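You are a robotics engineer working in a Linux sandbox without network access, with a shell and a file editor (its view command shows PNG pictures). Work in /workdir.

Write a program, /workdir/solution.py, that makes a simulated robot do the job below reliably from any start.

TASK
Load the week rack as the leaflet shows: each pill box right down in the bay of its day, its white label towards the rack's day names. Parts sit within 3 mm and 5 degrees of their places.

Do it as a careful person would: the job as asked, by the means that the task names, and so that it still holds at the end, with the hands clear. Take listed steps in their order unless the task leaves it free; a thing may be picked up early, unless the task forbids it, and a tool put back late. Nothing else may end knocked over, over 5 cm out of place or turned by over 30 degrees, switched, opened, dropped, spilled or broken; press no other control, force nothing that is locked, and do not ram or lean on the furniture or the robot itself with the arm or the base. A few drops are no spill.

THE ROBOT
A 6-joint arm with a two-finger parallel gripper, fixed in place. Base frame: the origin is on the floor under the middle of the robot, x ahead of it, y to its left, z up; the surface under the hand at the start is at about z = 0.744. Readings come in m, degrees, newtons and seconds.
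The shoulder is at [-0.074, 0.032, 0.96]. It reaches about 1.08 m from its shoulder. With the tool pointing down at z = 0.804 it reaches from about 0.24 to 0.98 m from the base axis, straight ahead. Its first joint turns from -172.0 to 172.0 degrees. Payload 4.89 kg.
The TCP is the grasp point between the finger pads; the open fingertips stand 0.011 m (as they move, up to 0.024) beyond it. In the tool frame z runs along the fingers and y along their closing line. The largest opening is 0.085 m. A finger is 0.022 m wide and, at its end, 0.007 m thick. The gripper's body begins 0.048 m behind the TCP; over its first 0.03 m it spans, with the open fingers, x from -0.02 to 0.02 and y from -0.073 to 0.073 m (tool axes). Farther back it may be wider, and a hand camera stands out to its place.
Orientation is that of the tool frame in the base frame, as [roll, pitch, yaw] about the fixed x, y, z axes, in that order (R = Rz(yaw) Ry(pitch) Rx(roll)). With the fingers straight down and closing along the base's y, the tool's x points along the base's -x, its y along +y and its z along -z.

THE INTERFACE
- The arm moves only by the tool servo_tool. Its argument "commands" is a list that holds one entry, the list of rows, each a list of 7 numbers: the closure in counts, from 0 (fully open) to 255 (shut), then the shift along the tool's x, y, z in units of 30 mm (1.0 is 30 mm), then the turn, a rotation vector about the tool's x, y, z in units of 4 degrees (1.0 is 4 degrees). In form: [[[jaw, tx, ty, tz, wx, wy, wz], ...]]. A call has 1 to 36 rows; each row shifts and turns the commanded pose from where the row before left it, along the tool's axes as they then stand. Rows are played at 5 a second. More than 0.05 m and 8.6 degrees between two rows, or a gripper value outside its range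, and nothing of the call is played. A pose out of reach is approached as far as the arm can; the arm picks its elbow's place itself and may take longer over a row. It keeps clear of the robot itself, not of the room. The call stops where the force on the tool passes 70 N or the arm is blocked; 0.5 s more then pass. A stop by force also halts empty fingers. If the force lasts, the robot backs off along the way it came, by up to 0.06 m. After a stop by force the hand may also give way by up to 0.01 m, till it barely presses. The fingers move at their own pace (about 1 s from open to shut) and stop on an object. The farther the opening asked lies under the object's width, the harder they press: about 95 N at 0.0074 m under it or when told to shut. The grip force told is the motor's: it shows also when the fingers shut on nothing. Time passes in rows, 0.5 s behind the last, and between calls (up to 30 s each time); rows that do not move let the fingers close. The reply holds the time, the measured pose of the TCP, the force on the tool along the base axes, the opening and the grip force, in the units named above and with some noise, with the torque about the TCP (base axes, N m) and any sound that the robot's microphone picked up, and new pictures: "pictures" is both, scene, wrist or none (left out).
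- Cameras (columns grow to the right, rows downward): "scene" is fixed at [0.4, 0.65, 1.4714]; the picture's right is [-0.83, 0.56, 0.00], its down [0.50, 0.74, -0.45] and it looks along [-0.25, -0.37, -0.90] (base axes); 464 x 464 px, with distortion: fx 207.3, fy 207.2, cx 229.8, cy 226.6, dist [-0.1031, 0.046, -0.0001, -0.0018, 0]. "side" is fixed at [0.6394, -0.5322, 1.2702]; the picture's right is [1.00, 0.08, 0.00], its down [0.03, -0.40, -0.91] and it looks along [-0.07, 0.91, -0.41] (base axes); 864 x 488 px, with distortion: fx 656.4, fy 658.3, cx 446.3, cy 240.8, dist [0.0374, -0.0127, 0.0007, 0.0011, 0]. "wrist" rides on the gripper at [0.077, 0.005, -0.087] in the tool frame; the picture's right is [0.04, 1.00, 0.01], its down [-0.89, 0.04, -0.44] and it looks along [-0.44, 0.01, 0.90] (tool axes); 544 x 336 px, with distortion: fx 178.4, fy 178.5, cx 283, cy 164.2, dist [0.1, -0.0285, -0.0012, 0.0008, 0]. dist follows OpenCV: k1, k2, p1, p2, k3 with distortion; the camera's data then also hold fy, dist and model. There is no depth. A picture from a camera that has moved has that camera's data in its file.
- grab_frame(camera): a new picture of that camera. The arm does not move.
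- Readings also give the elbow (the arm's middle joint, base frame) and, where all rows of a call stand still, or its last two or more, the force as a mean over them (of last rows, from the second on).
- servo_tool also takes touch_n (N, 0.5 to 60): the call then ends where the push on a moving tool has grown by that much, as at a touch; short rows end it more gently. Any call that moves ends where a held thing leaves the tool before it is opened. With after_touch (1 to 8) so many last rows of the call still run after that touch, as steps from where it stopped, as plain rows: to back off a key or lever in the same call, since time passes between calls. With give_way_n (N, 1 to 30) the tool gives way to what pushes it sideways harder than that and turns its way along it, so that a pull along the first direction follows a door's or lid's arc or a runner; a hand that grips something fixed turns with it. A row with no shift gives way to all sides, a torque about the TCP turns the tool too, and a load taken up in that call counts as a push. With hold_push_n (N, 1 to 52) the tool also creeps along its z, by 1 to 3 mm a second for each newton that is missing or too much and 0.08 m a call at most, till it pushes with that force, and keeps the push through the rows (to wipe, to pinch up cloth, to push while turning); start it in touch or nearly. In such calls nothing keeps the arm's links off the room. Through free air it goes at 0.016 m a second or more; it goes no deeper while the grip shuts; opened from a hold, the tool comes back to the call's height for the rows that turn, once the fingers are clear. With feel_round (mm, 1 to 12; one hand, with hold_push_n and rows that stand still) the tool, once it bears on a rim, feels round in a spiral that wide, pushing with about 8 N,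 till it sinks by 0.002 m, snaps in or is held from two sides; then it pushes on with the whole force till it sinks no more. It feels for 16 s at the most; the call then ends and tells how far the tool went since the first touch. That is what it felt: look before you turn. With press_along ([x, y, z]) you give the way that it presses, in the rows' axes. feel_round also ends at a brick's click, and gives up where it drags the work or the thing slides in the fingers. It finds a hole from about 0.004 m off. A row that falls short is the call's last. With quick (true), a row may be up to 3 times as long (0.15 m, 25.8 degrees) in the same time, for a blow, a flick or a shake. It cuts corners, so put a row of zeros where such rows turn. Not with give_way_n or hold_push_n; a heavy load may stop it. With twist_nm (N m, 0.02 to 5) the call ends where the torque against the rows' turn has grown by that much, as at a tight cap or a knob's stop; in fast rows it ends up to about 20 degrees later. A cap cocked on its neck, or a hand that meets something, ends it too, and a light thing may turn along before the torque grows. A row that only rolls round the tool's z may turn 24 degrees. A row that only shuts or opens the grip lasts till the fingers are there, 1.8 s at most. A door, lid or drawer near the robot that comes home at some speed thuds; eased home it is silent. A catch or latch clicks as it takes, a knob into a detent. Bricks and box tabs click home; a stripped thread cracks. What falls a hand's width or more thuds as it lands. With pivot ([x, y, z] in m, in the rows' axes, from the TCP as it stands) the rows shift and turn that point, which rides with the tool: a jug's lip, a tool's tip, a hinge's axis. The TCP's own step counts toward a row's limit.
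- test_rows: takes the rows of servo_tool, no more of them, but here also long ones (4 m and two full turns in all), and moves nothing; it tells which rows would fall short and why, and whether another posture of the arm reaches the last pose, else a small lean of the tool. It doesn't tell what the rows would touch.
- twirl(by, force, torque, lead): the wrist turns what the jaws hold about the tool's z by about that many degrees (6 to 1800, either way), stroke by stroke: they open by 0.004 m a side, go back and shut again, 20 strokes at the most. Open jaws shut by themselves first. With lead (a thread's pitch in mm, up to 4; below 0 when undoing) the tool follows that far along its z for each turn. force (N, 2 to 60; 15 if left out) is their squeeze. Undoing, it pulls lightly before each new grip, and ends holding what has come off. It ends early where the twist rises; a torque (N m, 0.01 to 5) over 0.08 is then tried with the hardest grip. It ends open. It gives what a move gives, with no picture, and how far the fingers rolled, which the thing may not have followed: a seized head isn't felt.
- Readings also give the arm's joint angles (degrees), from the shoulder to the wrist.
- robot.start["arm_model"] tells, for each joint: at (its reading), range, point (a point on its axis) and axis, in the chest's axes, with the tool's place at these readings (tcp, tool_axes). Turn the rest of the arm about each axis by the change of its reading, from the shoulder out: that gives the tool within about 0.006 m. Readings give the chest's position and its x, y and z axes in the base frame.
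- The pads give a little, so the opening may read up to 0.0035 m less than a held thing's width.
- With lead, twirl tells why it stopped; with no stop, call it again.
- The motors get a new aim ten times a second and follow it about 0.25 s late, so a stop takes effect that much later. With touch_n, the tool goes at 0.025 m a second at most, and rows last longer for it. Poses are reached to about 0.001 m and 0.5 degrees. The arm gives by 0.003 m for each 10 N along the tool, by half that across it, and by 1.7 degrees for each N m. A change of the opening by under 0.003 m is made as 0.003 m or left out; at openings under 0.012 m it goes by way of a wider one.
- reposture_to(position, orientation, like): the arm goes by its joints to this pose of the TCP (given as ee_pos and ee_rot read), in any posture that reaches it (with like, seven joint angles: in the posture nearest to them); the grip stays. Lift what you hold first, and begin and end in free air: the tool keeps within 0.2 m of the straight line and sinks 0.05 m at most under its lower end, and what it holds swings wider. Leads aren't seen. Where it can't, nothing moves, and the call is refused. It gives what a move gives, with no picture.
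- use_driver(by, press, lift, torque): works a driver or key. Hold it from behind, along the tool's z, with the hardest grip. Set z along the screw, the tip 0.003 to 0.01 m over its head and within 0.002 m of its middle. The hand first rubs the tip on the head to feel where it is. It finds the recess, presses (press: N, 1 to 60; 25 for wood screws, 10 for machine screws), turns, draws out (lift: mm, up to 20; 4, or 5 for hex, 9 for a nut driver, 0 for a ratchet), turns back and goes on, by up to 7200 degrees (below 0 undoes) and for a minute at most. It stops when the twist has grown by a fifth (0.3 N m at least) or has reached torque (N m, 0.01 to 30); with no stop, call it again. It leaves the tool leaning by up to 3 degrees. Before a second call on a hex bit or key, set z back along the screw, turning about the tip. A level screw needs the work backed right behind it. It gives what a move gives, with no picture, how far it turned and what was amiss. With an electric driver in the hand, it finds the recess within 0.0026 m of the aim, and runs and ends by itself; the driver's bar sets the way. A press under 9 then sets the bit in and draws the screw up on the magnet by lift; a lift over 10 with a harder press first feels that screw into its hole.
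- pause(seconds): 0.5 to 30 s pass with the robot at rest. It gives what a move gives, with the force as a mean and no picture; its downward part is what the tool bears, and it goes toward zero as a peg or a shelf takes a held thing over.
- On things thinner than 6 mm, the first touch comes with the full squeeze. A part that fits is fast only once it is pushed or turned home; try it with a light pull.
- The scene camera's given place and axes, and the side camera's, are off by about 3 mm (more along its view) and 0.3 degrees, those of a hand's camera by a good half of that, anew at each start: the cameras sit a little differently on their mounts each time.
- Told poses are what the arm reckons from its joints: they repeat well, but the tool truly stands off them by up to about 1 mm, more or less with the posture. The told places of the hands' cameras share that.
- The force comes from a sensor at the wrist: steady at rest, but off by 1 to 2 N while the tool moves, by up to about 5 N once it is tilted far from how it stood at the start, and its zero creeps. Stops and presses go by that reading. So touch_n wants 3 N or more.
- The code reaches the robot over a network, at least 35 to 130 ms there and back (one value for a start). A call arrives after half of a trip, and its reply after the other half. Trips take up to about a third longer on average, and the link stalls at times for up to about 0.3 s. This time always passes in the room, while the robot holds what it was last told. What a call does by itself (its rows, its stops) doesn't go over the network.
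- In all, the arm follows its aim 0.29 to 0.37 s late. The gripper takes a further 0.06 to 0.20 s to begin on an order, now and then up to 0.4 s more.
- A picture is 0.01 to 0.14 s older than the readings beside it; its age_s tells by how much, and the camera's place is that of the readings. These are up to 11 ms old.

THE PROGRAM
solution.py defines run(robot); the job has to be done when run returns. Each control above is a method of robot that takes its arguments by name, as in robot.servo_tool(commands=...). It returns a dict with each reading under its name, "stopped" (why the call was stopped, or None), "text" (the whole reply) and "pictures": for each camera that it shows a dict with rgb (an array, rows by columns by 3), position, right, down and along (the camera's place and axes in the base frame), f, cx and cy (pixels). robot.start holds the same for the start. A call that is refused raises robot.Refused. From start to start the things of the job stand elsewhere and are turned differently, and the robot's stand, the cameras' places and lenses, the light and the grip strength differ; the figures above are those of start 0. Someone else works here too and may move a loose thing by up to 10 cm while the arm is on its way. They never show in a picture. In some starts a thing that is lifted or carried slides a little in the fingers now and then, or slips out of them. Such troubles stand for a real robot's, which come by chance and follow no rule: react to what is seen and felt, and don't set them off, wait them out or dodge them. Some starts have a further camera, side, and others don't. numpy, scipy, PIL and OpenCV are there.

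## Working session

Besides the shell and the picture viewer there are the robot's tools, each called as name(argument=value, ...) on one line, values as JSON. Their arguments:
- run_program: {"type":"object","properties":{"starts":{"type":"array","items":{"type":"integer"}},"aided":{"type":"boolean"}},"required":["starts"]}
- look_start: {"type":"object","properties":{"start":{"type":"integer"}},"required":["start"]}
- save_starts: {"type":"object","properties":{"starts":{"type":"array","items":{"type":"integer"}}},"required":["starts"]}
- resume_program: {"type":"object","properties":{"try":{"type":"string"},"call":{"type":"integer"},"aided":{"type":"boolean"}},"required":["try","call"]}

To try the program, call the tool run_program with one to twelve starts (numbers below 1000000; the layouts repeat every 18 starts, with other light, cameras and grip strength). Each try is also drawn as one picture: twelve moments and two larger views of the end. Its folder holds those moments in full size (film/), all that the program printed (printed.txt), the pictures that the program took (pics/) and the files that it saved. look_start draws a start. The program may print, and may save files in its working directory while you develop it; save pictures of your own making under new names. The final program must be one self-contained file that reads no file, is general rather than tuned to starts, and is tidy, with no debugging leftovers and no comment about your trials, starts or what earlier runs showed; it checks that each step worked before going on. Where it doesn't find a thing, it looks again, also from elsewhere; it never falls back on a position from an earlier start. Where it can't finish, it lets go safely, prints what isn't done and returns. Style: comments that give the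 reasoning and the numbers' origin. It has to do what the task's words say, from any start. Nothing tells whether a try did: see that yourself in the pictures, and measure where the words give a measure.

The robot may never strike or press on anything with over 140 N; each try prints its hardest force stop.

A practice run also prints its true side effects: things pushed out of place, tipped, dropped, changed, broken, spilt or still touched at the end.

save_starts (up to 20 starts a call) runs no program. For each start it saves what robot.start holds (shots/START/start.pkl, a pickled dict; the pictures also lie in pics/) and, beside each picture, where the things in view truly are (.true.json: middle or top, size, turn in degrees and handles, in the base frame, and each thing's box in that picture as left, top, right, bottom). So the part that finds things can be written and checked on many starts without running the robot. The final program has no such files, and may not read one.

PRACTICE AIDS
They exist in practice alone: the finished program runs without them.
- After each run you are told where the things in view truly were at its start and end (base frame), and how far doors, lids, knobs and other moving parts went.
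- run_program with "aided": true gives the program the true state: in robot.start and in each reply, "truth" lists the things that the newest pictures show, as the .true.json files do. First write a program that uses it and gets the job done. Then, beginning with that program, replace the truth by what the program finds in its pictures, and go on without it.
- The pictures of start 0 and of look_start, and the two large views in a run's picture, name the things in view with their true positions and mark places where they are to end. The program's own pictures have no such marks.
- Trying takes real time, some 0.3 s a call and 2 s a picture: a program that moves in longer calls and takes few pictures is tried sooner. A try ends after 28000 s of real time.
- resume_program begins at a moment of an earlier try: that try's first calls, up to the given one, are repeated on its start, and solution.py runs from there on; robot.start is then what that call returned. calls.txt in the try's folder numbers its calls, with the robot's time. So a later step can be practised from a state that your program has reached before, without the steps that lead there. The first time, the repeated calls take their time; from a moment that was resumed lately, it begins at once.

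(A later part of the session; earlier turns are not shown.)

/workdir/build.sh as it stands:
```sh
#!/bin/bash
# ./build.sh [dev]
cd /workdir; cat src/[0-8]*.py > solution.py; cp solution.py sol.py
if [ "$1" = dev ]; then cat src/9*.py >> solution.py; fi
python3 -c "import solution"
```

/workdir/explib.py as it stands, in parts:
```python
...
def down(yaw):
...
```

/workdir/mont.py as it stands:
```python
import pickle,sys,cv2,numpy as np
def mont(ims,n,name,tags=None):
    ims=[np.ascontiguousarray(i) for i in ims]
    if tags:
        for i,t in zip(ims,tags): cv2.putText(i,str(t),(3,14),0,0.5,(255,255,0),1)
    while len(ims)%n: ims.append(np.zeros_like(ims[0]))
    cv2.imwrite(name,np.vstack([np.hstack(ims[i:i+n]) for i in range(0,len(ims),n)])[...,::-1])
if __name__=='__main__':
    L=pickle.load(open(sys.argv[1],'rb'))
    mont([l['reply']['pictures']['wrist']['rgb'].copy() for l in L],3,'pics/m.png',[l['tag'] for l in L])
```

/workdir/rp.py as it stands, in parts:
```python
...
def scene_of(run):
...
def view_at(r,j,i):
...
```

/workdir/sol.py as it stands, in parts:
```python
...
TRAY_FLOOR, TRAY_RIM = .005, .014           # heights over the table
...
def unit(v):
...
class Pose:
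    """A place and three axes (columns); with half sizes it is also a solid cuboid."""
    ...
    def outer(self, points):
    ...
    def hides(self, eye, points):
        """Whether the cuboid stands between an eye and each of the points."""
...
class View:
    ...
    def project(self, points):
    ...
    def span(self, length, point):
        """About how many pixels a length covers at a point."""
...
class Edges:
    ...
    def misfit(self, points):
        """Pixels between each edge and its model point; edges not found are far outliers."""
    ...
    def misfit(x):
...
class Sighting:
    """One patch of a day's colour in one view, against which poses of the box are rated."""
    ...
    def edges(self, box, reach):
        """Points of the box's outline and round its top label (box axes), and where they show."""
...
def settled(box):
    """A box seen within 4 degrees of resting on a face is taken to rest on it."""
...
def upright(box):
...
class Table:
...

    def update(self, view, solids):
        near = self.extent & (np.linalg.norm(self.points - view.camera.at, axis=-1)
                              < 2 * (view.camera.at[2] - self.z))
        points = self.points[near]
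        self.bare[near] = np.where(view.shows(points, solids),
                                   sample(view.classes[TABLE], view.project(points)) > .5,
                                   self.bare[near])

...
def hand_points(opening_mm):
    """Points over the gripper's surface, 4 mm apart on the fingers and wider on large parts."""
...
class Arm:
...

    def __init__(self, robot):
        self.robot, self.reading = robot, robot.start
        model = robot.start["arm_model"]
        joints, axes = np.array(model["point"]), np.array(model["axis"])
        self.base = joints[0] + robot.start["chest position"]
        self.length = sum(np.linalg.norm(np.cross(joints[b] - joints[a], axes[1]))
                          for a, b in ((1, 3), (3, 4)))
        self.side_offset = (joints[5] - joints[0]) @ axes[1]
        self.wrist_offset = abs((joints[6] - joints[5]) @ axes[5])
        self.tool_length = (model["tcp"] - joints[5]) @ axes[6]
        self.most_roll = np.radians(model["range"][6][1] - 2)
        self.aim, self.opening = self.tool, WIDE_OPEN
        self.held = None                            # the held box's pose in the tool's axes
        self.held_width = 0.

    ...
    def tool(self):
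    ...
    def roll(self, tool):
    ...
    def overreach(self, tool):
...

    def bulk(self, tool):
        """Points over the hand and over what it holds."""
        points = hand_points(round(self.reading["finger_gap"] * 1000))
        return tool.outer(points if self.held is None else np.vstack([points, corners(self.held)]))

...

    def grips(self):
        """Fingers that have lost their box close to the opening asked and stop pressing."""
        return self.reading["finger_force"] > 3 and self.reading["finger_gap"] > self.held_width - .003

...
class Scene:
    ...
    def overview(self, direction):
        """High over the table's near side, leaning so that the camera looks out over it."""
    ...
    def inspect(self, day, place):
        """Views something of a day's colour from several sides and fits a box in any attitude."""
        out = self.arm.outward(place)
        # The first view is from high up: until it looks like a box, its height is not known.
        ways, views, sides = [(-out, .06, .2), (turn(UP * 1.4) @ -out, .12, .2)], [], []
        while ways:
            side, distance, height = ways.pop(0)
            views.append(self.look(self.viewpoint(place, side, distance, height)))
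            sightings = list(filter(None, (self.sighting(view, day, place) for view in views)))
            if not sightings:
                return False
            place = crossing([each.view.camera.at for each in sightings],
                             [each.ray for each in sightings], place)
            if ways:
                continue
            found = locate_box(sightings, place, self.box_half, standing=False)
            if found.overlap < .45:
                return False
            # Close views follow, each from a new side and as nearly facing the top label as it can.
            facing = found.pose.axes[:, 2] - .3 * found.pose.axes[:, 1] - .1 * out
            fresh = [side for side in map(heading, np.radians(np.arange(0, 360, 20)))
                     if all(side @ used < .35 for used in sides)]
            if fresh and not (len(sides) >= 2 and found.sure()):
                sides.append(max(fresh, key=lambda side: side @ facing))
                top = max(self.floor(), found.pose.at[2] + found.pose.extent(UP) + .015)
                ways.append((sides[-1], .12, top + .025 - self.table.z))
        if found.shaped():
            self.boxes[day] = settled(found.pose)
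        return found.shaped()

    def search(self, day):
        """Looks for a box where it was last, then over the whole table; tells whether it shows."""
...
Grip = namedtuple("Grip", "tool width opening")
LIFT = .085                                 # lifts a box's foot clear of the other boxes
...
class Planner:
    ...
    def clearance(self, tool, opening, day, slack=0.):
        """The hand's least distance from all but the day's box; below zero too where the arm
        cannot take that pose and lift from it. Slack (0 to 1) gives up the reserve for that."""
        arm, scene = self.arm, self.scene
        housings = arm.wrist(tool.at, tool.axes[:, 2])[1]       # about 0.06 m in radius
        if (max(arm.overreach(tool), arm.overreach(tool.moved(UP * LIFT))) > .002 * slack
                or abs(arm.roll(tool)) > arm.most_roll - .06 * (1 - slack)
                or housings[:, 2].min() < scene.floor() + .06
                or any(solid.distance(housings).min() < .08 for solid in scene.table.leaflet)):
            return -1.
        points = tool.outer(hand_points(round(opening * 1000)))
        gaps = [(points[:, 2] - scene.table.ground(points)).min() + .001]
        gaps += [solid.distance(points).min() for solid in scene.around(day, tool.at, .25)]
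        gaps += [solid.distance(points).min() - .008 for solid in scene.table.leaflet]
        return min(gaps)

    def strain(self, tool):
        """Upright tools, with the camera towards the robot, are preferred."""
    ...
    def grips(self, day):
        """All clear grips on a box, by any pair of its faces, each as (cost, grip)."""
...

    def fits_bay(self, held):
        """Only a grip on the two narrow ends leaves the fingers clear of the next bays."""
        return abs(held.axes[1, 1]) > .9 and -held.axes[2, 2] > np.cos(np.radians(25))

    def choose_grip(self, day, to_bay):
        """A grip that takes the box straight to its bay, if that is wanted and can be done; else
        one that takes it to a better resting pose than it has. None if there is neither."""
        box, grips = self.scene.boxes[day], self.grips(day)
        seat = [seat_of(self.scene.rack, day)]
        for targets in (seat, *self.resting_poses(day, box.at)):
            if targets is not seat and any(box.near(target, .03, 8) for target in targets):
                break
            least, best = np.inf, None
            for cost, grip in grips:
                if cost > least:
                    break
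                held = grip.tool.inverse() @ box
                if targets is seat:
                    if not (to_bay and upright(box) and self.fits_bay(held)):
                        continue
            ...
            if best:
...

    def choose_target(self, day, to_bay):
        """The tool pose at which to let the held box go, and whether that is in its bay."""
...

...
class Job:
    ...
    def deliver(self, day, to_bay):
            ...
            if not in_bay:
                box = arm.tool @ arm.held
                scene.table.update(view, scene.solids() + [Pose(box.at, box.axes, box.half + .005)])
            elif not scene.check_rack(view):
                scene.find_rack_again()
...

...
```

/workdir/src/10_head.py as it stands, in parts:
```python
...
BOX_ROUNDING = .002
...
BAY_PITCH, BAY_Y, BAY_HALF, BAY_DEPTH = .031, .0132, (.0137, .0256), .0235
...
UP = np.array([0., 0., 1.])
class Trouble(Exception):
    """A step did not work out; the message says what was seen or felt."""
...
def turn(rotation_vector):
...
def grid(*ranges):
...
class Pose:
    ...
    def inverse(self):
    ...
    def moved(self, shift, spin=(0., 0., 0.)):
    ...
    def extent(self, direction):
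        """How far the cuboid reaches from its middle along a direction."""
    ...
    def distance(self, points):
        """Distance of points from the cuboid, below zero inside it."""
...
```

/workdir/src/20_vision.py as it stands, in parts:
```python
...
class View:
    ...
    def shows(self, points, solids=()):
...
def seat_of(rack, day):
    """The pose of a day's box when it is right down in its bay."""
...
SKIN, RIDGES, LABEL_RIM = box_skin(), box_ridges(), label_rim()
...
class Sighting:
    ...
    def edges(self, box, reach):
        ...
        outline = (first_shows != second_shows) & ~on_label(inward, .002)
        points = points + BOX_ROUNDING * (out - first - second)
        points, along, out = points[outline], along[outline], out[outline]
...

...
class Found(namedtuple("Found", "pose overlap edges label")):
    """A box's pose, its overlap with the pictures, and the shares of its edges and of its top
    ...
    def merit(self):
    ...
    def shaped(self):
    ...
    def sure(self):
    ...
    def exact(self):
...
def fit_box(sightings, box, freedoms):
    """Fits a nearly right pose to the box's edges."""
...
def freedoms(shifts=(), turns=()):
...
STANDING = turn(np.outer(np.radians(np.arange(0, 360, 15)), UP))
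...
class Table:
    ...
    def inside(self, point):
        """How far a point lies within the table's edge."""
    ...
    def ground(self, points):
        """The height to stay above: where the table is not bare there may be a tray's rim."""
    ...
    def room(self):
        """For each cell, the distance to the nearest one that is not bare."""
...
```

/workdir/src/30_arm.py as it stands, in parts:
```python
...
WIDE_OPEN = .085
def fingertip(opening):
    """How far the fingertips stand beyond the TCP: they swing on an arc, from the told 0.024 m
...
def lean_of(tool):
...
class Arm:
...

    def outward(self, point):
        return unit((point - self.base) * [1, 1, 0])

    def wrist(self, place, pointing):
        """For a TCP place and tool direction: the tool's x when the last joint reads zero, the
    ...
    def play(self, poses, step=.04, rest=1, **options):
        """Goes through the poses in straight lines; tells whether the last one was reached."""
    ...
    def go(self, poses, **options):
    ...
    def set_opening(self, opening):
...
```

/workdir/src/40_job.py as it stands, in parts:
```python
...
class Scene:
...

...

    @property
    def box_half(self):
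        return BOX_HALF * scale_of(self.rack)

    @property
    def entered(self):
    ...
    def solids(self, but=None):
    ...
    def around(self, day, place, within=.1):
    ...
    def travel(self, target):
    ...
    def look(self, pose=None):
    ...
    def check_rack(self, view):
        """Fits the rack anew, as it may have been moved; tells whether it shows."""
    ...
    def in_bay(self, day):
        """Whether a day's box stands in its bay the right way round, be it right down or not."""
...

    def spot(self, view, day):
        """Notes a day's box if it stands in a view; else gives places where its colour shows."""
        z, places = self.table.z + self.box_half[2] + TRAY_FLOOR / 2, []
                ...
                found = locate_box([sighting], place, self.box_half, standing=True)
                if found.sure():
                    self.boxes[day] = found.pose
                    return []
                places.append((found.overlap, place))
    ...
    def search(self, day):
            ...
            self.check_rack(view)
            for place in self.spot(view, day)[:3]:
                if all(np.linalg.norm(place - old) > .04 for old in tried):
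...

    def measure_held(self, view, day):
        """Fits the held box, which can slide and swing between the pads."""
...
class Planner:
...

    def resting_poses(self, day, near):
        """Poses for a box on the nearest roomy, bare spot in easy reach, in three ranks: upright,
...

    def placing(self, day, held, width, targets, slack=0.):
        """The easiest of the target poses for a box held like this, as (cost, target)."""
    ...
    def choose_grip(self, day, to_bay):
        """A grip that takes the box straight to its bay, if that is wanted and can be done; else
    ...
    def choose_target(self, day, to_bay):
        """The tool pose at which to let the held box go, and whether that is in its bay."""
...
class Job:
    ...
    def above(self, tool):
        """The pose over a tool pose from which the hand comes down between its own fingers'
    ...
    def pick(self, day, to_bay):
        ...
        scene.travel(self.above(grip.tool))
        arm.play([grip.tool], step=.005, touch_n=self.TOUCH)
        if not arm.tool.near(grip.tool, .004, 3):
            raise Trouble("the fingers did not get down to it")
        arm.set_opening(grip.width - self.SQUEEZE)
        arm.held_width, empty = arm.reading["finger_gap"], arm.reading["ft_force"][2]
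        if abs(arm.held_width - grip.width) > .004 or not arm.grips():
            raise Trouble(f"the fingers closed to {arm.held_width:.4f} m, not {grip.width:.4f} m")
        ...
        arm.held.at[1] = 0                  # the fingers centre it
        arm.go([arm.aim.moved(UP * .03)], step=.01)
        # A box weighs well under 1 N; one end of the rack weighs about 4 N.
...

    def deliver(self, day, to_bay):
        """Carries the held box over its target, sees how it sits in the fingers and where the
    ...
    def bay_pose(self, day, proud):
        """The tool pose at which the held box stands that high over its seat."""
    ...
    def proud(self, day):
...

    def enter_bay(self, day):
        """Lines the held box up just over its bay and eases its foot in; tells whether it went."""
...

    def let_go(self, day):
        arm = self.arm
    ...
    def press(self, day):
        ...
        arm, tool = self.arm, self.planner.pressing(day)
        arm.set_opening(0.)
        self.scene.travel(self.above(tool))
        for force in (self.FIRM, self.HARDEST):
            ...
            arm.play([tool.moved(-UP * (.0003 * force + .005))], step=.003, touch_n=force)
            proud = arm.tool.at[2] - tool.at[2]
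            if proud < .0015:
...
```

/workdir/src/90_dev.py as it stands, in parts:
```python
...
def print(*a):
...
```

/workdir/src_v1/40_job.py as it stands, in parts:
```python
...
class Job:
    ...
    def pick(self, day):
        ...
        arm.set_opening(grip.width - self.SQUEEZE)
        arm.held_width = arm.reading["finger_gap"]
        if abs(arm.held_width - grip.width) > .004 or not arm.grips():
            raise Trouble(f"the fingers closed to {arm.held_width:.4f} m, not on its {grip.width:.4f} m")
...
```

View /workdir/pics/m.png

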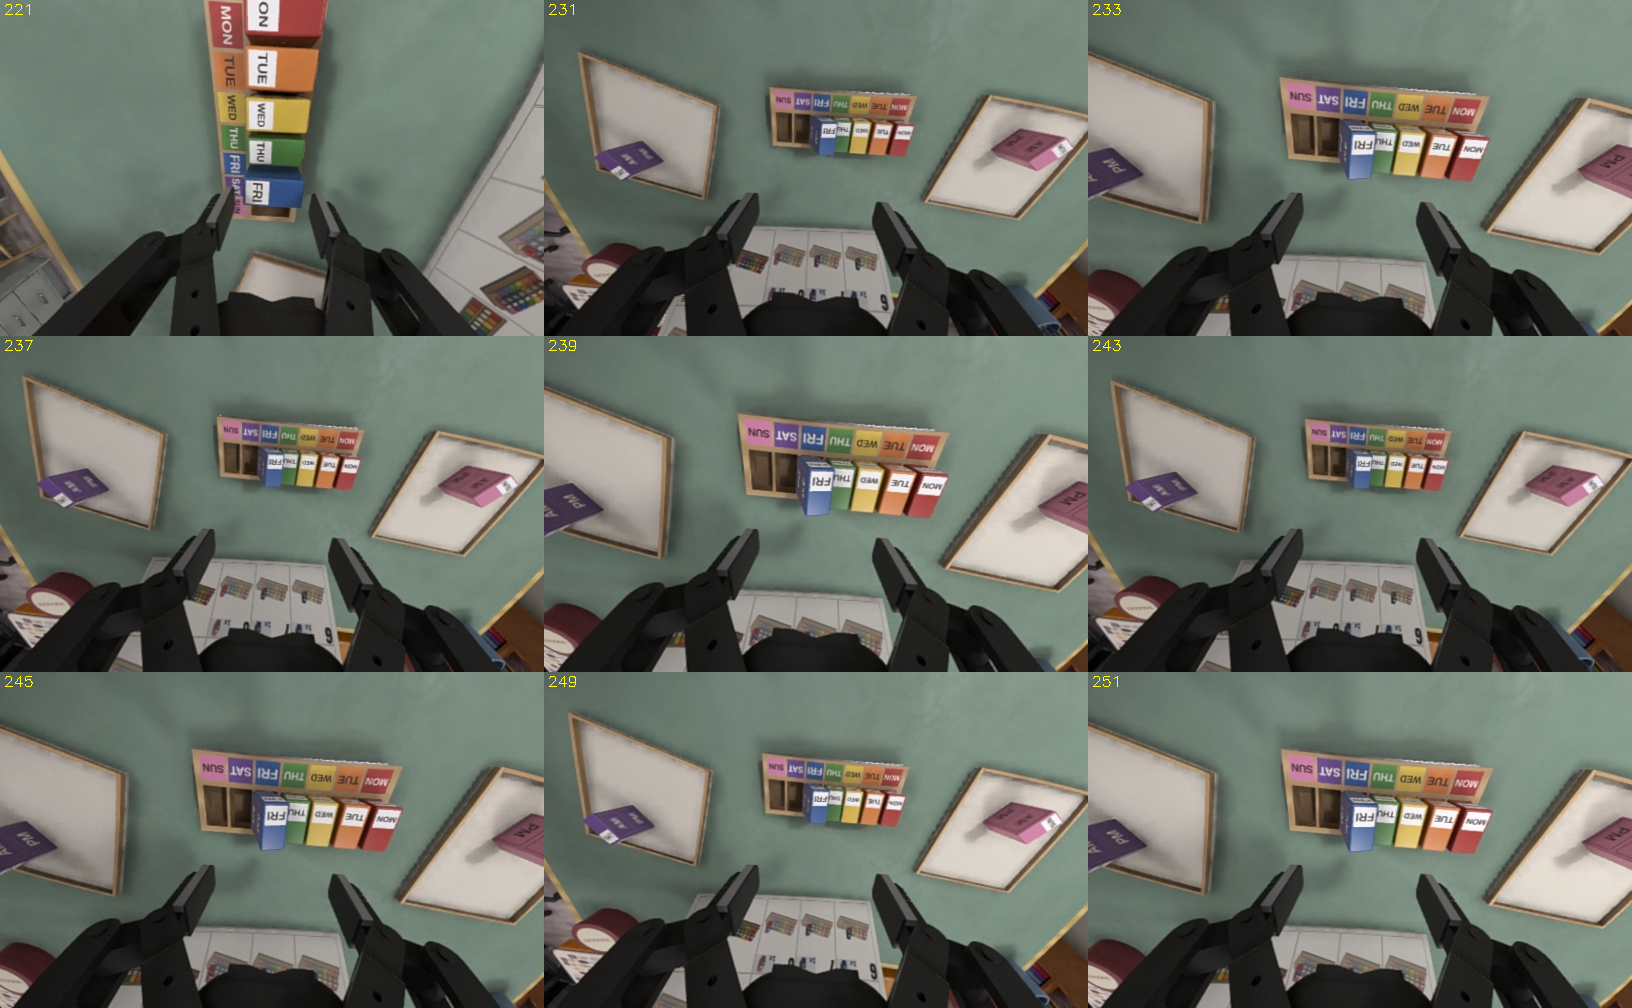

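```bash
cd /workdir; cat > t_held.py <<'E'
from rp import *
from mont import mont
import re,sys,glob,os
def parse(t):
    a,b=t.split('|'); return Pose(np.array(a.split(),float)/1000,Rotation.from_euler('xyz',np.array(b.split(),float),True).as_matrix())
def cases(run):
    r,j=scene_of(run); txt=open(f'runs/{run}/dev.txt').read()
    for m in re.finditer(r'\[(\d+)\] measure_held (\d) -> \w+ \(\((\d+), Found\(<(.*?)> (.*?)\)\), <(.*?)>\)',txt):
        i,d=int(m[1]),int(m[2]); v=view_at(r,j,i); h=parse(m[6]); h.half=j.scene.box_half
        yield i,d,v,j,h,m[5]
def show(v,sg,box,h=60,k=3.3):
    u=v.project(box.at); h=int(v.span(.04,box.at)); k=400/(2*h); o=np.int32(u)-h
    im=cv2.resize(cv2.getRectSubPix(np.uint8(v.rgb*255),(2*h,2*h),tuple(o+h-.5)),(400,400),interpolation=cv2.INTER_CUBIC)
    pts,e=sg.edges(box,.0015); P=v.project(box.outer(pts)); mis=e.misfit(box.outer(pts))
    for p,q,s,mi,f in zip(P,e.pixels,e.shown,mis,e.found):
        a=tuple(np.int32((p-o+.5)*k)); b=tuple(np.int32((q-o+.5)*k))
        if s:
            cv2.circle(im,a,2,(0,255,0) if abs(mi)<.8 else (255,0,0) if f else (0,255,255),-1)
            if f and abs(mi)>=.8: cv2.line(im,a,b,(255,255,0),1)
    return im[30:330]
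if __name__=='__main__':
    ims=[];tags=[]
    for run in sys.argv[1:]:
        n=0
        for i,d,v,j,h,t in cases(run):
            if float(t.split()[1][2:])<.8 and n<6:
                n+=1; ims.append(show(v,Sighting(v,d,j.scene.rack,None,[]),j.arm.tool@h)); tags.append(f'{run[9:]}:{i} {t}')
    mont(ims[:16],4,'pics/m.png',tags)
E
python3 t_held.py 009_start2 009_start1 009_start3 009_start6; grep -h measure_held runs/009_start[1236]/dev.txt | sed -E 's/.*\] measure_held (.) .*ov/\1 ov/' | head -60 | paste - - | cut -c1-170
```

```text
0 ov0.94 ed0.81 lb0.93)), <0.2 0.4 23.9|-179.8 0.1 0.2>)	0 ov0.93 ed0.71 lb0.93)), <0.6 -0.1 23.5|-179.8 0.1 0.3>)
1 ov0.95 ed0.87 lb1.00)), <0.5 -0.3 23.4|-179.8 -0.2 0.4>)	1 ov0.95 ed0.84 lb1.00)), <0.3 -0.3 23.5|-179.5 0.0 0.6>)
2 ov0.97 ed0.97 lb1.00)), <-0.0 -0.1 25.0|179.8 -0.5 -179.9>)	2 ov0.97 ed0.90 lb0.93)), <0.7 -0.3 24.3|179.8 -0.7 179.7>)
3 ov0.88 ed0.73 lb0.73)), <0.1 0.4 24.1|179.8 0.0 0.6>)	3 ov0.90 ed0.83 lb0.87)), <-0.4 -0.2 24.6|-179.9 0.8 0.2>)
4 ov0.93 ed0.77 lb0.69)), <0.9 0.3 24.2|179.7 0.3 0.2>)	4 ov0.92 ed0.75 lb0.69)), <1.3 -0.1 23.9|179.8 -0.1 0.4>)
5 ov0.92 ed0.74 lb0.62)), <1.4 0.3 23.2|179.9 0.0 0.6>)	5 ov0.92 ed0.78 lb0.67)), <1.2 0.2 23.1|-179.9 -0.1 1.0>)
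6 ov0.98 ed0.90 lb0.80)), <-0.0 -0.3 23.4|-179.9 0.3 0.3>)	6 ov0.98 ed0.94 lb0.87)), <0.9 -0.4 23.3|-179.8 0.5 0.5>)
0 ov0.93 ed0.84 lb1.00)), <0.3 -0.3 22.8|-180.0 0.3 0.4>)	0 ov0.94 ed0.75 lb1.00)), <0.7 -0.2 22.2|-179.9 0.5 0.5>)
1 ov0.99 ed0.97 lb0.94)), <0.9 0.3 28.8|-179.6 1.0 179.4>)	1 ov0.98 ed0.91 lb1.00)), <0.7 0.4 29.4|-179.4 0.5 179.2>)
2 ov0.99 ed0.93 lb1.00)), <-1.2 -0.4 24.4|-179.7 0.3 0.1>)	2 ov0.99 ed0.88 lb0.95)), <-0.8 -0.0 24.2|-179.7 0.4 0.4>)
3 ov0.90 ed0.81 lb0.80)), <0.9 -0.0 24.1|-179.8 0.8 -0.1>)	3 ov0.92 ed0.78 lb0.95)), <1.0 -0.3 23.6|-179.9 0.0 0.3>)
4 ov0.95 ed0.66 lb0.69)), <0.5 0.1 23.2|-179.8 0.5 178.7>)	4 ov0.95 ed0.67 lb0.87)), <3.2 -0.4 21.2|-179.9 -2.2 179.3>)
5 ov0.92 ed1.00 lb0.00)), <-0.2 -0.1 22.3|178.4 88.1 -1.7>)	6 ov0.99 ed0.93 lb1.00)), <0.7 -0.1 27.8|-179.9 -0.6 -0.4>)
6 ov0.99 ed0.87 lb1.00)), <1.0 -0.1 27.2|-179.5 -0.8 0.3>)	4 ov0.96 ed0.91 lb1.00)), <1.6 -0.3 27.2|-179.9 9.8 179.5>)
4 ov0.95 ed0.87 lb0.94)), <1.4 -0.0 26.5|-179.8 10.5 179.3>)	0 ov1.00 ed0.71 lb0.94)), <0.4 -0.4 22.7|180.0 -0.1 179.9>)
0 ov0.99 ed0.69 lb1.00)), <1.1 -0.4 22.2|179.8 0.1 179.9>)	1 ov0.92 ed0.91 lb1.00)), <-0.8 -0.1 23.3|-180.0 -5.9 0.4>)
1 ov0.95 ed0.88 lb0.88)), <-1.0 -0.2 23.5|-180.0 -5.6 0.4>)	2 ov0.92 ed0.85 lb0.75)), <4.1 0.0 28.4|179.8 12.7 -0.5>)
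2 ov0.93 ed0.80 lb0.65)), <4.0 0.1 28.2|179.9 12.9 -0.6>)	3 ov0.99 ed0.91 lb1.00)), <0.8 -0.4 35.0|179.9 0.8 179.8>)
3 ov0.96 ed0.76 lb0.85)), <0.8 -0.1 34.5|-179.9 1.9 179.9>)	4 ov0.95 ed0.88 lb1.00)), <0.5 -0.7 19.4|-179.9 50.6 -179.8>)
4 ov0.99 ed0.79 lb1.00)), <0.2 -0.4 29.6|180.0 -0.8 180.0>)	4 ov0.99 ed0.72 lb1.00)), <0.4 -0.7 30.3|179.8 -0.9 179.7>)
5 ov0.84 ed0.88 lb0.75)), <0.6 -0.2 24.2|-179.7 -0.2 0.1>)	5 ov0.88 ed0.83 lb0.62)), <0.5 0.3 24.1|-179.8 0.8 -0.5>)
6 ov0.86 ed0.81 lb0.95)), <0.5 0.5 31.0|179.9 -0.2 0.3>)	6 ov0.88 ed0.81 lb0.55)), <0.3 0.3 31.3|-179.8 0.4 -0.4>)
0 ov0.99 ed0.95 lb1.00)), <0.5 -0.1 23.2|-179.6 -0.5 -179.9>)	0 ov0.99 ed0.91 lb1.00)), <0.9 -0.2 22.4|-179.3 -0.2 179.6>)
1 ov0.98 ed0.92 lb1.00)), <1.2 -0.0 22.8|180.0 1.3 0.1>)	1 ov0.98 ed0.94 lb1.00)), <1.2 -0.1 23.0|-179.8 0.7 0.4>)
2 ov0.98 ed0.88 lb1.00)), <0.1 -0.1 23.2|179.9 0.2 0.6>)	2 ov0.97 ed0.91 lb0.95)), <-0.5 -0.2 23.3|-179.9 0.1 1.2>)
3 ov0.90 ed0.75 lb0.88)), <1.8 -0.1 22.0|-179.5 -0.2 0.1>)	3 ov0.90 ed0.71 lb0.80)), <1.0 -0.0 22.6|-179.7 0.6 0.2>)
4 ov0.90 ed0.78 lb0.93)), <1.3 -0.1 22.4|-179.9 1.0 -0.0>)	4 ov0.90 ed0.72 lb0.50)), <1.1 0.1 22.6|-179.8 1.7 0.1>)
5 ov0.91 ed0.81 lb1.00)), <0.1 0.4 23.8|-179.8 0.3 0.4>)	5 ov0.90 ed0.77 lb0.94)), <0.6 0.1 23.5|-179.8 0.3 0.2>)
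6 ov0.98 ed0.97 lb0.88)), <-0.0 -0.5 24.1|-179.9 -1.0 180.0>)	6 ov0.99 ed0.93 lb1.00)), <0.2 -0.2 23.9|-179.9 -1.2 180.0>)
```

View /workdir/pics/m.png

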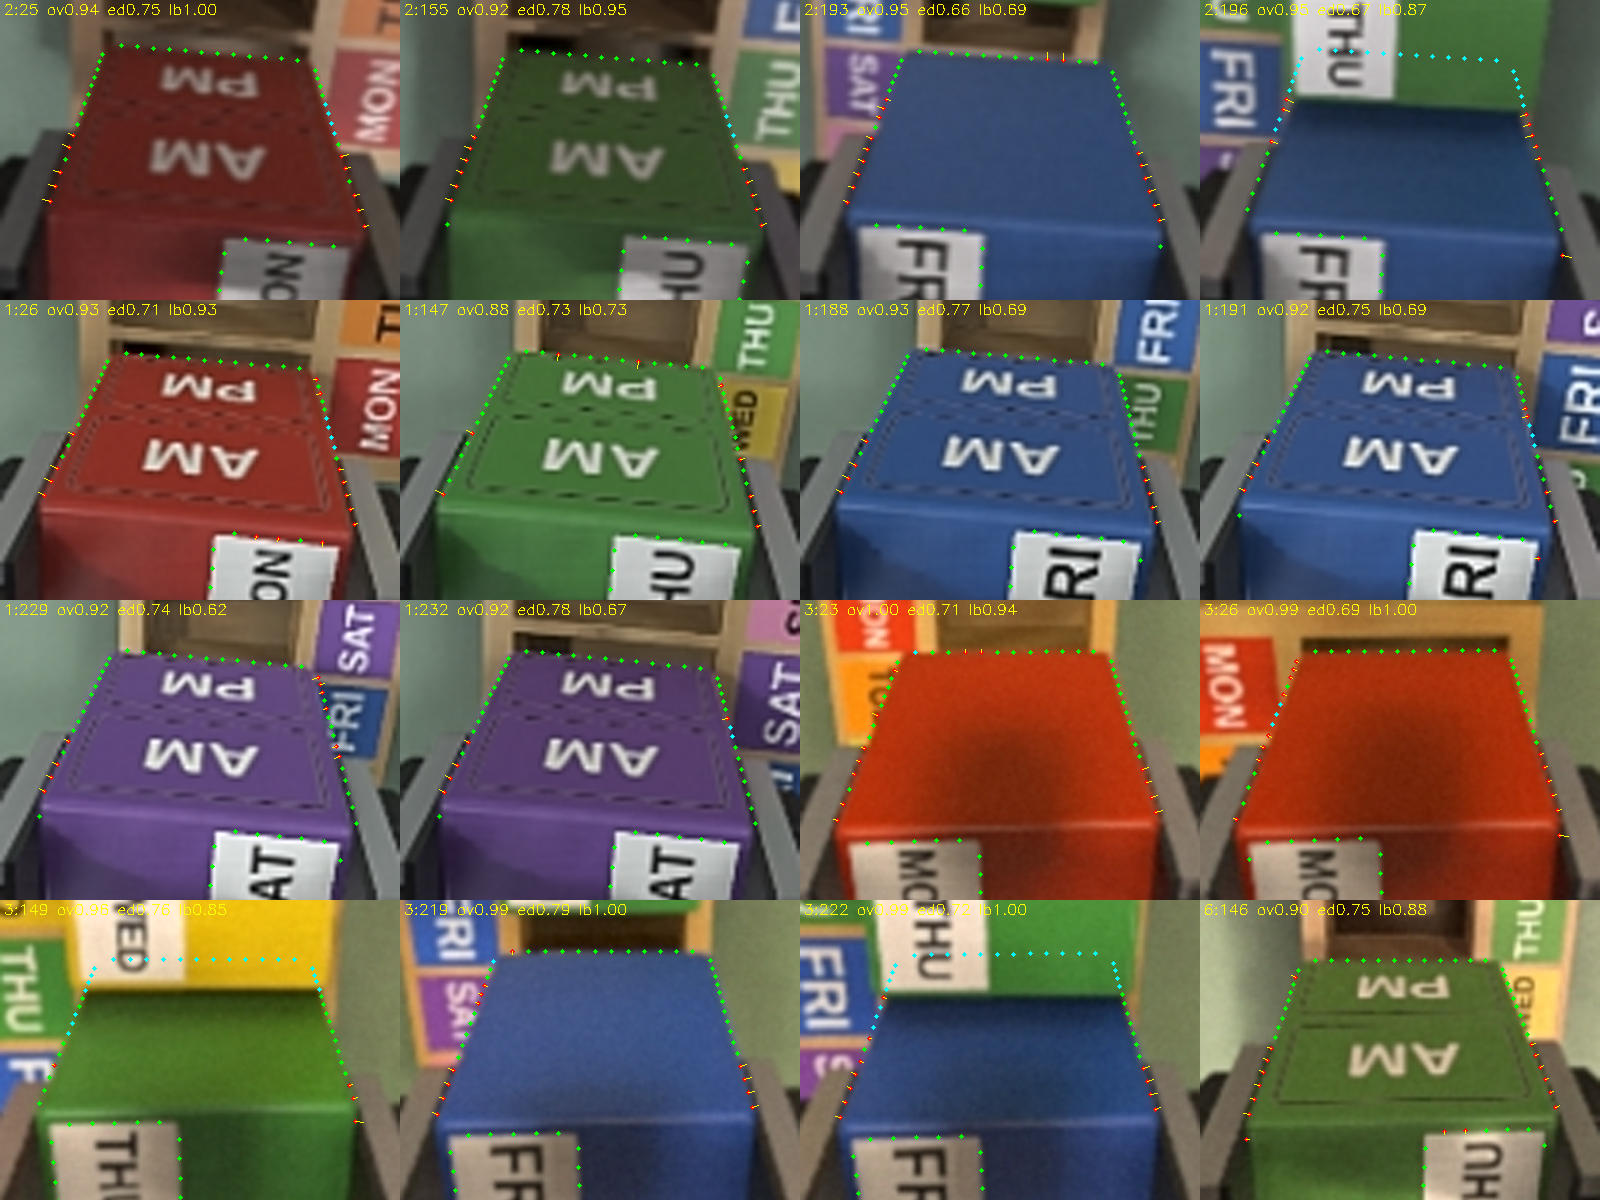

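```bash
cd /workdir; cat > ed.py <<'E'
V='src/20_vision.py'; J='src/40_job.py'; A='src/30_arm.py'; H='src/10_head.py'; D='src/90_dev.py'
def sub(f,a,b,n=1):
    s=open(f).read(); assert s.count(a)>=1,(f,a); open(f,'w').write(s.replace(a,b,n))
def between(f,a,b,new):
    s=open(f).read(); i=s.index(a); j=s.index(b,i+1); open(f,'w').write(s[:i]+new+s[j:])
E
python3 - <<'E'
from ed import *
sub(V,'''        points = points + BOX_ROUNDING''','''        for solid in view.hand:             # the soft pads swallow a little of the outline
            outline &= solid.distance(box.outer(points * scale)) > .004
        points = points + BOX_ROUNDING''')
between(J,'    def measure_held','\n\n# ----','''    def measure_held(self, view, day, foot_hidden=False):
        """Fits the held box, which can slide and swing between the pads."""
        tool = self.arm.tool
        box, (x, y, z) = tool @ self.arm.held, tool.axes.T
        sighting = Sighting(view, day, self.rack, None, self.around(day, box.at))

        def best_fit(starts, ways):
            return max((fit_box([sighting], start, ways) for start in starts), key=Found.merit)

        ways = freedoms([x * .004, z * .004, y * .001], [y * .1, x * .01, z * .02])
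        found = best_fit([box], ways)
        if not found.exact():
            slides = grid((0, -.007, .007), (0, -.008, .008, .016), (0, -.25, .25, -.5, .5))
            found = best_fit([box.moved(x * dx + z * dz, y * swing) for dx, dz, swing in slides], ways)
        if foot_hidden:
            # Such a fit drifts along the line of sight, so a plain slide up or down is preferred.
            slid = best_fit([box.moved(UP * dz) for dz in (0, .005, .01)], freedoms([UP * .002]))
            if slid.shaped() and slid.merit() > found.merit() - .15:
                found = slid
        if not found.shaped():
            raise Trouble("it does not show in the fingers as expected")
        self.arm.held = tool.inverse() @ found.pose
''')
between(J,'    def resting_poses','    def placing','''    def open_spot(self, day, near, space):
        """The nearest bare spot of the table in easy reach, that far from the rack and boxes."""
        table = self.scene.table
        points, lack = table.points[table.bare], np.maximum(.07 - table.room()[table.bare], 0)
        for solid in self.scene.solids(day) + table.leaflet:
            lack = np.maximum(lack, space - solid.distance(points))
        radius = np.linalg.norm((points - self.arm.base)[:, :2], axis=1)
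        cost = (np.linalg.norm((points - near)[:, :2], axis=1) + 20 * lack
                + 5 * np.maximum(np.abs(radius - .62) - .12, 0))
        return points[cost.argmin()]

    def resting_poses(self, day, near):
        """Poses for a box in the open, in three ranks: upright, on a side or an end, and upside
        down. From each of them one move can take the box up by a rank."""
        def resting(space, *quarter_turns):
            spot = self.open_spot(day, near, space)
            boxes = [Pose(spot, axes @ turn(np.array(way) * np.pi / 2), self.scene.box_half)
                     for way in quarter_turns for axes in STANDING]
            return [box.moved(UP * box.extent(UP)) for box in boxes]

        def inward(box, axis):
            return box.axes[:, axis] @ self.arm.wrist(box.at, -UP)[0]

        # The last joint lacks a full turn, and must get round an upright box from either side.
        # To tip a box up, the hand leans over its top: that takes space, and reach if outward.
        return ([box for box in resting(.12, (0, 0, 0)) if abs(inward(box, 0)) < .93],
                [box for box in resting(.16, (0, 1, 0), (0, -1, 0), (1, 0, 0), (-1, 0, 0))
                 if inward(box, 2) > 0],
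                resting(.16, (0, 2, 0)))

''')
sub(J,'''        arm.play([grip.tool], step=.005, touch_n=self.TOUCH)
''','''        free = arm.load
        arm.play([grip.tool], step=.005, touch_n=self.TOUCH)
''')
sub(J,'''        arm.held_width, empty = arm.reading["finger_gap"], arm.reading["ft_force"][2]
''','''        arm.held_width = arm.reading["finger_gap"]
''')
between(J,'        arm.go([arm.aim.moved(UP * .03)], step=.01)','    def deliver','''        if not self.lifts(free):
            self.let_go(day)
            raise Trouble("something heavy comes up with it")
        return True

    def lifts(self, free):
        """Lifts the held box a little, or puts it back if the load grows over that of the free
        hand: a box weighs under 1 N, and one end of the rack about 4 N."""
        arm, start = self.arm, self.arm.tool
        arm.go([start.moved(UP * .02)], step=.007, rest=2)
        light = arm.load - free < 2.7
        if not light:
            arm.go([start], step=.005)
        return light

''')
between(J,'    def enter_bay','    def let_go','''    def push(self, tool, force):
        """Pushes down to a tool pose with at most that force; tells whether it took the force.
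        The arm gives by 0.3 mm for each newton, so the aim lies well deeper than that."""
        deeper = tool.moved(-UP * (.0003 * force + .008))
        return not self.arm.play([deeper], step=.003, touch_n=force)

    def enter_bay(self, day):
        """Lines the held box up just over its bay and pushes its foot in; tells whether it went."""
        arm, scene = self.arm, self.scene
        if not arm.play([self.bay_pose(day, BAY_DEPTH + .006)], step=.005, touch_n=self.TOUCH):
            return False
        view, free = scene.look(), arm.load
        scene.measure_held(view, day, foot_hidden=True)
        if not (scene.check_rack(view) and self.bay_pose(day, self.proud(day)).near(arm.tool, .005, 5)):
            return False                    # the rack or the box has shifted
        arm.go([self.bay_pose(day, BAY_DEPTH + .005)], step=.005, rest=0)
        arm.play([self.bay_pose(day, BAY_DEPTH / 2)], step=.003, touch_n=self.FIRM)
        # On the rim a weak grip slides down the box, so the tool's height alone does not tell.
        scene.measure_held(scene.look(), day, foot_hidden=True)
        return self.proud(day) < scene.entered or not self.lifts(free)

    def push_home(self, day):
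        """Pushes the held box on down; tells whether it stopped hard at its seat's height. It is
        not drawn back from here on, as a tight box would lift the rack."""
        return self.push(self.bay_pose(day, 0), self.FIRM) and abs(self.proud(day)) < .0015

''')
between(J,'        arm.set_opening(0.)\n','            proud = arm.tool','''        self.scene.travel(self.above(tool).moved(UP * (fingertip(0) - fingertip(WIDE_OPEN))))
        arm.set_opening(0.)
        for force in (self.FIRM, self.HARDEST):
            self.push(tool, force)
''')
sub(A,'''    def outward(self''','''    @property
    def load(self):
        return -self.reading["ft_force"][2]

    def outward(self''')
sub(J,'''    def spot(self, view, day):
        """Notes a day's box if it stands in a view; else gives places where its colour shows."""''','''    def spot(self, view, day, convincing=Found.sure):
        """Notes a day's box if it stands in a view; else gives places where its colour shows."""''')
sub(J,'''                if found.sure():
                    self.boxes[day] = found.pose
                    return []''','''                if convincing(found):
                    self.boxes[day] = found.pose
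                    return []''')
sub(J,"self.spot(view, day)[:3]","self.spot(view, day, Found.exact)[:3]")
E
./build.sh dev
cat > t_plan.py <<'E'
from rp import *
import sys,time
from multiprocessing import Pool
def chain(j,day):
    sc,pl,arm=j.scene,j.planner,j.arm; out=[]
    for k in range(6):
        g=pl.choose_grip(day,True)
        if g is None:
            near=[o for o,b in sc.boxes.items() if o!=day and not sc.in_bay(o) and b.distance(sc.boxes[day].at)<.12]
            if near: sc.boxes.pop(min(near,key=lambda o:sc.boxes[o].distance(sc.boxes[day].at))); out.append('room'); continue
            return out+['NONE']
        arm.held=g.tool.inverse()@sc.boxes.pop(day); arm.held_width=g.width
        arm.reading=dict(arm.reading,ee_pos=g.tool.at,ee_rot=Rotation.from_matrix(g.tool.axes).as_euler('xyz',True))
        tool,bay=pl.choose_target(day,True); sc.boxes[day]=tool@arm.held; arm.held=None
        out.append(f'{g.width*1000:.0f}/{np.degrees(lean_of(g.tool)):.0f}>{np.degrees(lean_of(tool)):.0f}')
        if bay: return out
    return out+['LOOP']
def work(run):
    r,j=scene_of(run); sc=j.scene; B=dict(sc.boxes); rng=np.random.default_rng(1); res=[]
    while len(res)<N:
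        day=int(rng.choice(list(B))); sc.boxes={d:(seat_of(sc.rack,d) if d<day else b) for d,b in B.items() if d!=day}
        way=[(0,1,0),(0,-1,0),(0,1,0),(0,-1,0),(1,0,0),(-1,0,0),(0,2,0),(0,0,0)][rng.integers(8)]
        t=rng.choice([0,0,rng.random(),1]); p=B[day].at*(1-t)+t*seat_of(sc.rack,day).at+rng.normal(size=3)*.045; p[2]=sc.table.z
        b=Pose(p,turn(UP*rng.uniform(0,6.3))@turn(np.array(way)*np.pi/2),sc.box_half); b=b.moved(UP*b.extent(UP))
        if sc.table.ground(p[None])[0]>sc.table.z: b=b.moved(UP*.005)
        pts=b.outer(SKIN[0])
        if min(s.distance(pts).min() for s in sc.solids()+sc.table.leaflet)<0 or sc.table.inside(p)<.02: continue
        sc.boxes[day]=b; info=f'{run} d{day} {way} r={np.linalg.norm((p-j.arm.base)[:2]):.2f} rack={sc.rack.distance(pts).min():.3f} leaf={min([s.distance(pts).min() for s in sc.table.leaflet]+[9]):.3f} tray={b.at[2]-b.extent(UP)-sc.table.z:.3f}'
        res.append((chain(j,day),info))
    return res
N=int(sys.argv[1])
if __name__=='__main__':
    R=sum(Pool(6).map(work,sys.argv[2:]),[])
    import collections; print(collections.Counter(len(c) if c[-1] not in('NONE','LOOP') else c[-1] for c,_ in R))
    for c,i in R:
        if c[-1] in('NONE','LOOP'): print(c,i)
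E
nproc; export OMP_NUM_THREADS=1; time python3 t_plan.py 40 009_start1 009_start2 009_start3 009_start6 008_start13 008_start4
```

```text
2
Counter({3: 116, 2: 77, 1: 37, 'NONE': 10})
['NONE'] 009_start1 d6 (0, -1, 0) r=0.99 rack=0.378 leaf=0.198 tray=0.005
['NONE'] 009_start1 d6 (0, -1, 0) r=0.91 rack=0.359 leaf=0.260 tray=0.000
['NONE'] 009_start6 d1 (0, -1, 0) r=0.95 rack=0.360 leaf=0.191 tray=0.005
['NONE'] 009_start6 d3 (0, -1, 0) r=0.68 rack=0.004 leaf=0.179 tray=0.000
['room', 'NONE'] 009_start6 d0 (0, -1, 0) r=0.78 rack=0.270 leaf=0.273 tray=0.000
['room', 'NONE'] 008_start13 d0 (0, 1, 0) r=0.88 rack=0.287 leaf=0.170 tray=0.000
['room', 'NONE'] 008_start13 d2 (0, 1, 0) r=0.91 rack=0.067 leaf=0.101 tray=0.000
['room', 'NONE'] 008_start13 d2 (0, 1, 0) r=0.93 rack=0.066 leaf=0.078 tray=0.000
['NONE'] 008_start4 d6 (0, -1, 0) r=1.04 rack=0.308 leaf=0.144 tray=0.000
['NONE'] 008_start4 d6 (0, -1, 0) r=0.99 rack=0.308 leaf=0.228 tray=0.000
real	6m51.512s
user	13m27.450s
sys	0m1.199s
```

```bash
cd /workdir; python3 - <<'E'
from ed import *
between(J,'    def grips(self','    def fits_bay','''    def pinches(self, box):
        """Tool poses that pinch a box by any pair of its faces, as (cost, tool, width)."""
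        for axis, side in itertools.product(range(3), (-1, 1)):
            closing, width = box.axes[:, axis] * side, 2 * box.half[axis]
            if abs(closing[2]) > .65:
                continue
            up = unit(UP - closing * closing[2])
            level = np.cross(closing, up)
            spare = box.extent(level) - .012
            pad = grid(np.arange(-.01, .011, .002), [0], fingertip(width) - np.arange(.001, .03, .002))
            for lean, depth, shift in itertools.product(
                    np.radians(np.arange(-60, 61, 6)), (.016, .011, .006, .002, -.001, -.004),
                    (0, -spare, spare) if spare > .005 else (0,)):
                # The spot of the pads that lies 0.01 m behind the tips goes so deep under the top.
                pointing = turn(closing * lean) @ -up
                spot = box.at + up * (box.extent(up) - depth) + level * shift
                tool = Pose(spot - pointing * (fingertip(width) - .01),
                            np.column_stack([np.cross(closing, pointing), closing, pointing]))
                bearing = np.mean(box.distance(tool.outer(pad)) < 0)
                if bearing > .17:           # a square centimetre of each pad
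                    yield self.strain(tool) + .7 / bearing + 15 * abs(shift), tool, width

    def clear_grip(self, day, tool, width):
        """The pinch as (further cost, grip), or None if the hand cannot get there."""
        if self.clearance(tool, width, day) < .003:
            return None
        # The opening is shared out between room for the box and room for its neighbours.
        room, opening = max((min(self.clearance(tool, width + 2 * gap, day), gap * .7),
                             width + 2 * gap) for gap in (.009, .006, .0035))
        return (100 * max(.004 - room, 0), Grip(tool, width, opening)) if room > .0015 else None

''')
between(J,'        box, grips = self.scene.boxes[day], self.grips(day)','    def choose_target','''        box, seat = self.scene.boxes[day], [seat_of(self.scene.rack, day)]
        pinches = sorted(self.pinches(box), key=lambda pinch: pinch[0])
        clear_grip = functools.lru_cache(maxsize=None)(self.clear_grip)
        for targets in (seat, *self.resting_poses(day, box.at)):
            if targets is not seat and any(box.near(target, .03, 8) for target in targets):
                break
            least, best = np.inf, None
            for cost, tool, width in pinches:
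                if cost > least:
                    break
                held = tool.inverse() @ box
                if targets is seat:
                    if not (to_bay and upright(box) and self.fits_bay(held)):
                        continue
                    # From Sunday's side the camera looks over empty bays and sees more.
                    cost += .05 * (held.axes[0, 0] < 0)
                grip = clear_grip(day, tool, width)
                placing = grip and self.placing(day, held, width, targets)
                if placing and cost + grip[0] + placing[0] < least:
                    least, best = cost + grip[0] + placing[0], grip[1]
            if best:
                return best
        return None

''')
sub(J,'''        if found.shaped():
            self.boxes[day] = settled(found.pose)
''','''        if found.shaped():
            self.boxes[day] = settled(found.pose)
            for view in views:
                self.table.update(view, self.solids())
''')
sub(J,'''                box = arm.tool @ arm.held
                scene.table.update(view, scene.solids() + [Pose(box.at, box.axes, box.half + .005)])
''','''                scene.table.update(view, scene.solids() + [arm.tool @ arm.held])
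''')
sub(V,'''    def update(self, view, solids):
''','''    def update(self, view, solids):
        """Maps the part under a view anew, as far as no known solid hides it."""
        solids = [Pose(solid.at, solid.axes, solid.half + .003) for solid in solids]
''')
sub('t_plan.py',"        sc.boxes[day]=b; info","""        sc.table.bare=bare0.copy()
        for q in B.values():
            if q.at[2]-q.half[2]-sc.table.z<.002 and bare0[q.distance(sc.table.points)<.06].mean()>.5: sc.table.bare|=q.hides(eye,sc.table.points)|(q.distance(sc.table.points)<.008)
        sc.boxes[day]=b; info""")
sub('t_plan.py',"res=[]\n","res=[]; bare0=sc.table.bare.copy(); eye=sc.overview(j.arm.outward(sc.rack.at)).outer([.077,0,-.087])\n")
E
./build.sh dev; export OMP_NUM_THREADS=1; time python3 t_plan.py 40 009_start1 009_start6 008_start13 008_start4
```

```text
Counter({2: 73, 3: 62, 1: 23, 'NONE': 2})
['NONE'] 008_start4 d6 (0, -1, 0) r=1.04 rack=0.308 leaf=0.144 tray=0.000
['NONE'] 008_start4 d6 (0, -1, 0) r=0.99 rack=0.308 leaf=0.228 tray=0.000
real	3m20.824s
user	6m32.217s
sys	0m3.071s
```

```bash
cd /workdir; python3 - <<'E'
from ed import *
between(J,'        housings = arm.wrist','        points = tool.outer(hand_points(round(opening','''        if (max(arm.overreach(tool), arm.overreach(tool.moved(UP * LIFT))) > .002 * slack
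                or abs(arm.roll(tool)) > arm.most_roll - .06 * (1 - slack)):
            return -1.
        links = arm.links(tool)
        if (links[:, 2].min() < scene.table.z + TRAY_RIM + arm.LINK_RADIUS
                or any(solid.distance(links).min() < arm.LINK_RADIUS
                       for solid in scene.solids(day) + scene.table.leaflet)):
            return -1.
''')
sub(A,'''    def bulk(self''','''    def links(self, tool):
        """Points along the wrist and the forearm; the elbow lies above the line they follow."""
        housings = self.wrist(tool.at, tool.axes[:, 2])[1]
        return np.vstack([housings, np.linspace(housings[-1], self.base, 12)[1:6]])

    def bulk(self''')
sub(A,'''
    def __init__(self, robot):''','''    LINK_RADIUS = .085                              # covers a wrist housing's corners, with a margin

    def __init__(self, robot):''')
sub('t_plan.py',"        sc.table.bare=bare0.copy()","        if FAR and np.linalg.norm((p-j.arm.base)[:2])<.96 and min(s.distance(pts).min() for s in [sc.rack]+sc.table.leaflet)>.015: continue\n        sc.table.bare=bare0.copy()")
sub('t_plan.py',"N=int","import os; FAR=os.environ.get('FAR')\nN=int")
sub('t_plan.py',"Pool(6)","Pool(2)")
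E
./build.sh dev; export OMP_NUM_THREADS=1; time FAR=1 python3 t_plan.py 40 008_start13 008_start4
```

```text
Counter({2: 41, 3: 25, 1: 8, 'NONE': 5, 4: 1})
['NONE'] 008_start4 d6 (0, -1, 0) r=1.04 rack=0.308 leaf=0.144 tray=0.000
['NONE'] 008_start4 d6 (0, -1, 0) r=0.99 rack=0.308 leaf=0.228 tray=0.000
['NONE'] 008_start4 d6 (0, 2, 0) r=1.13 rack=0.407 leaf=0.229 tray=0.000
['NONE'] 008_start4 d6 (0, 1, 0) r=1.07 rack=0.310 leaf=0.126 tray=0.000
['NONE'] 008_start4 d6 (0, 0, 0) r=1.05 rack=0.343 leaf=0.195 tray=0.005
real	1m24.009s
user	2m38.971s
sys	0m1.659s
```

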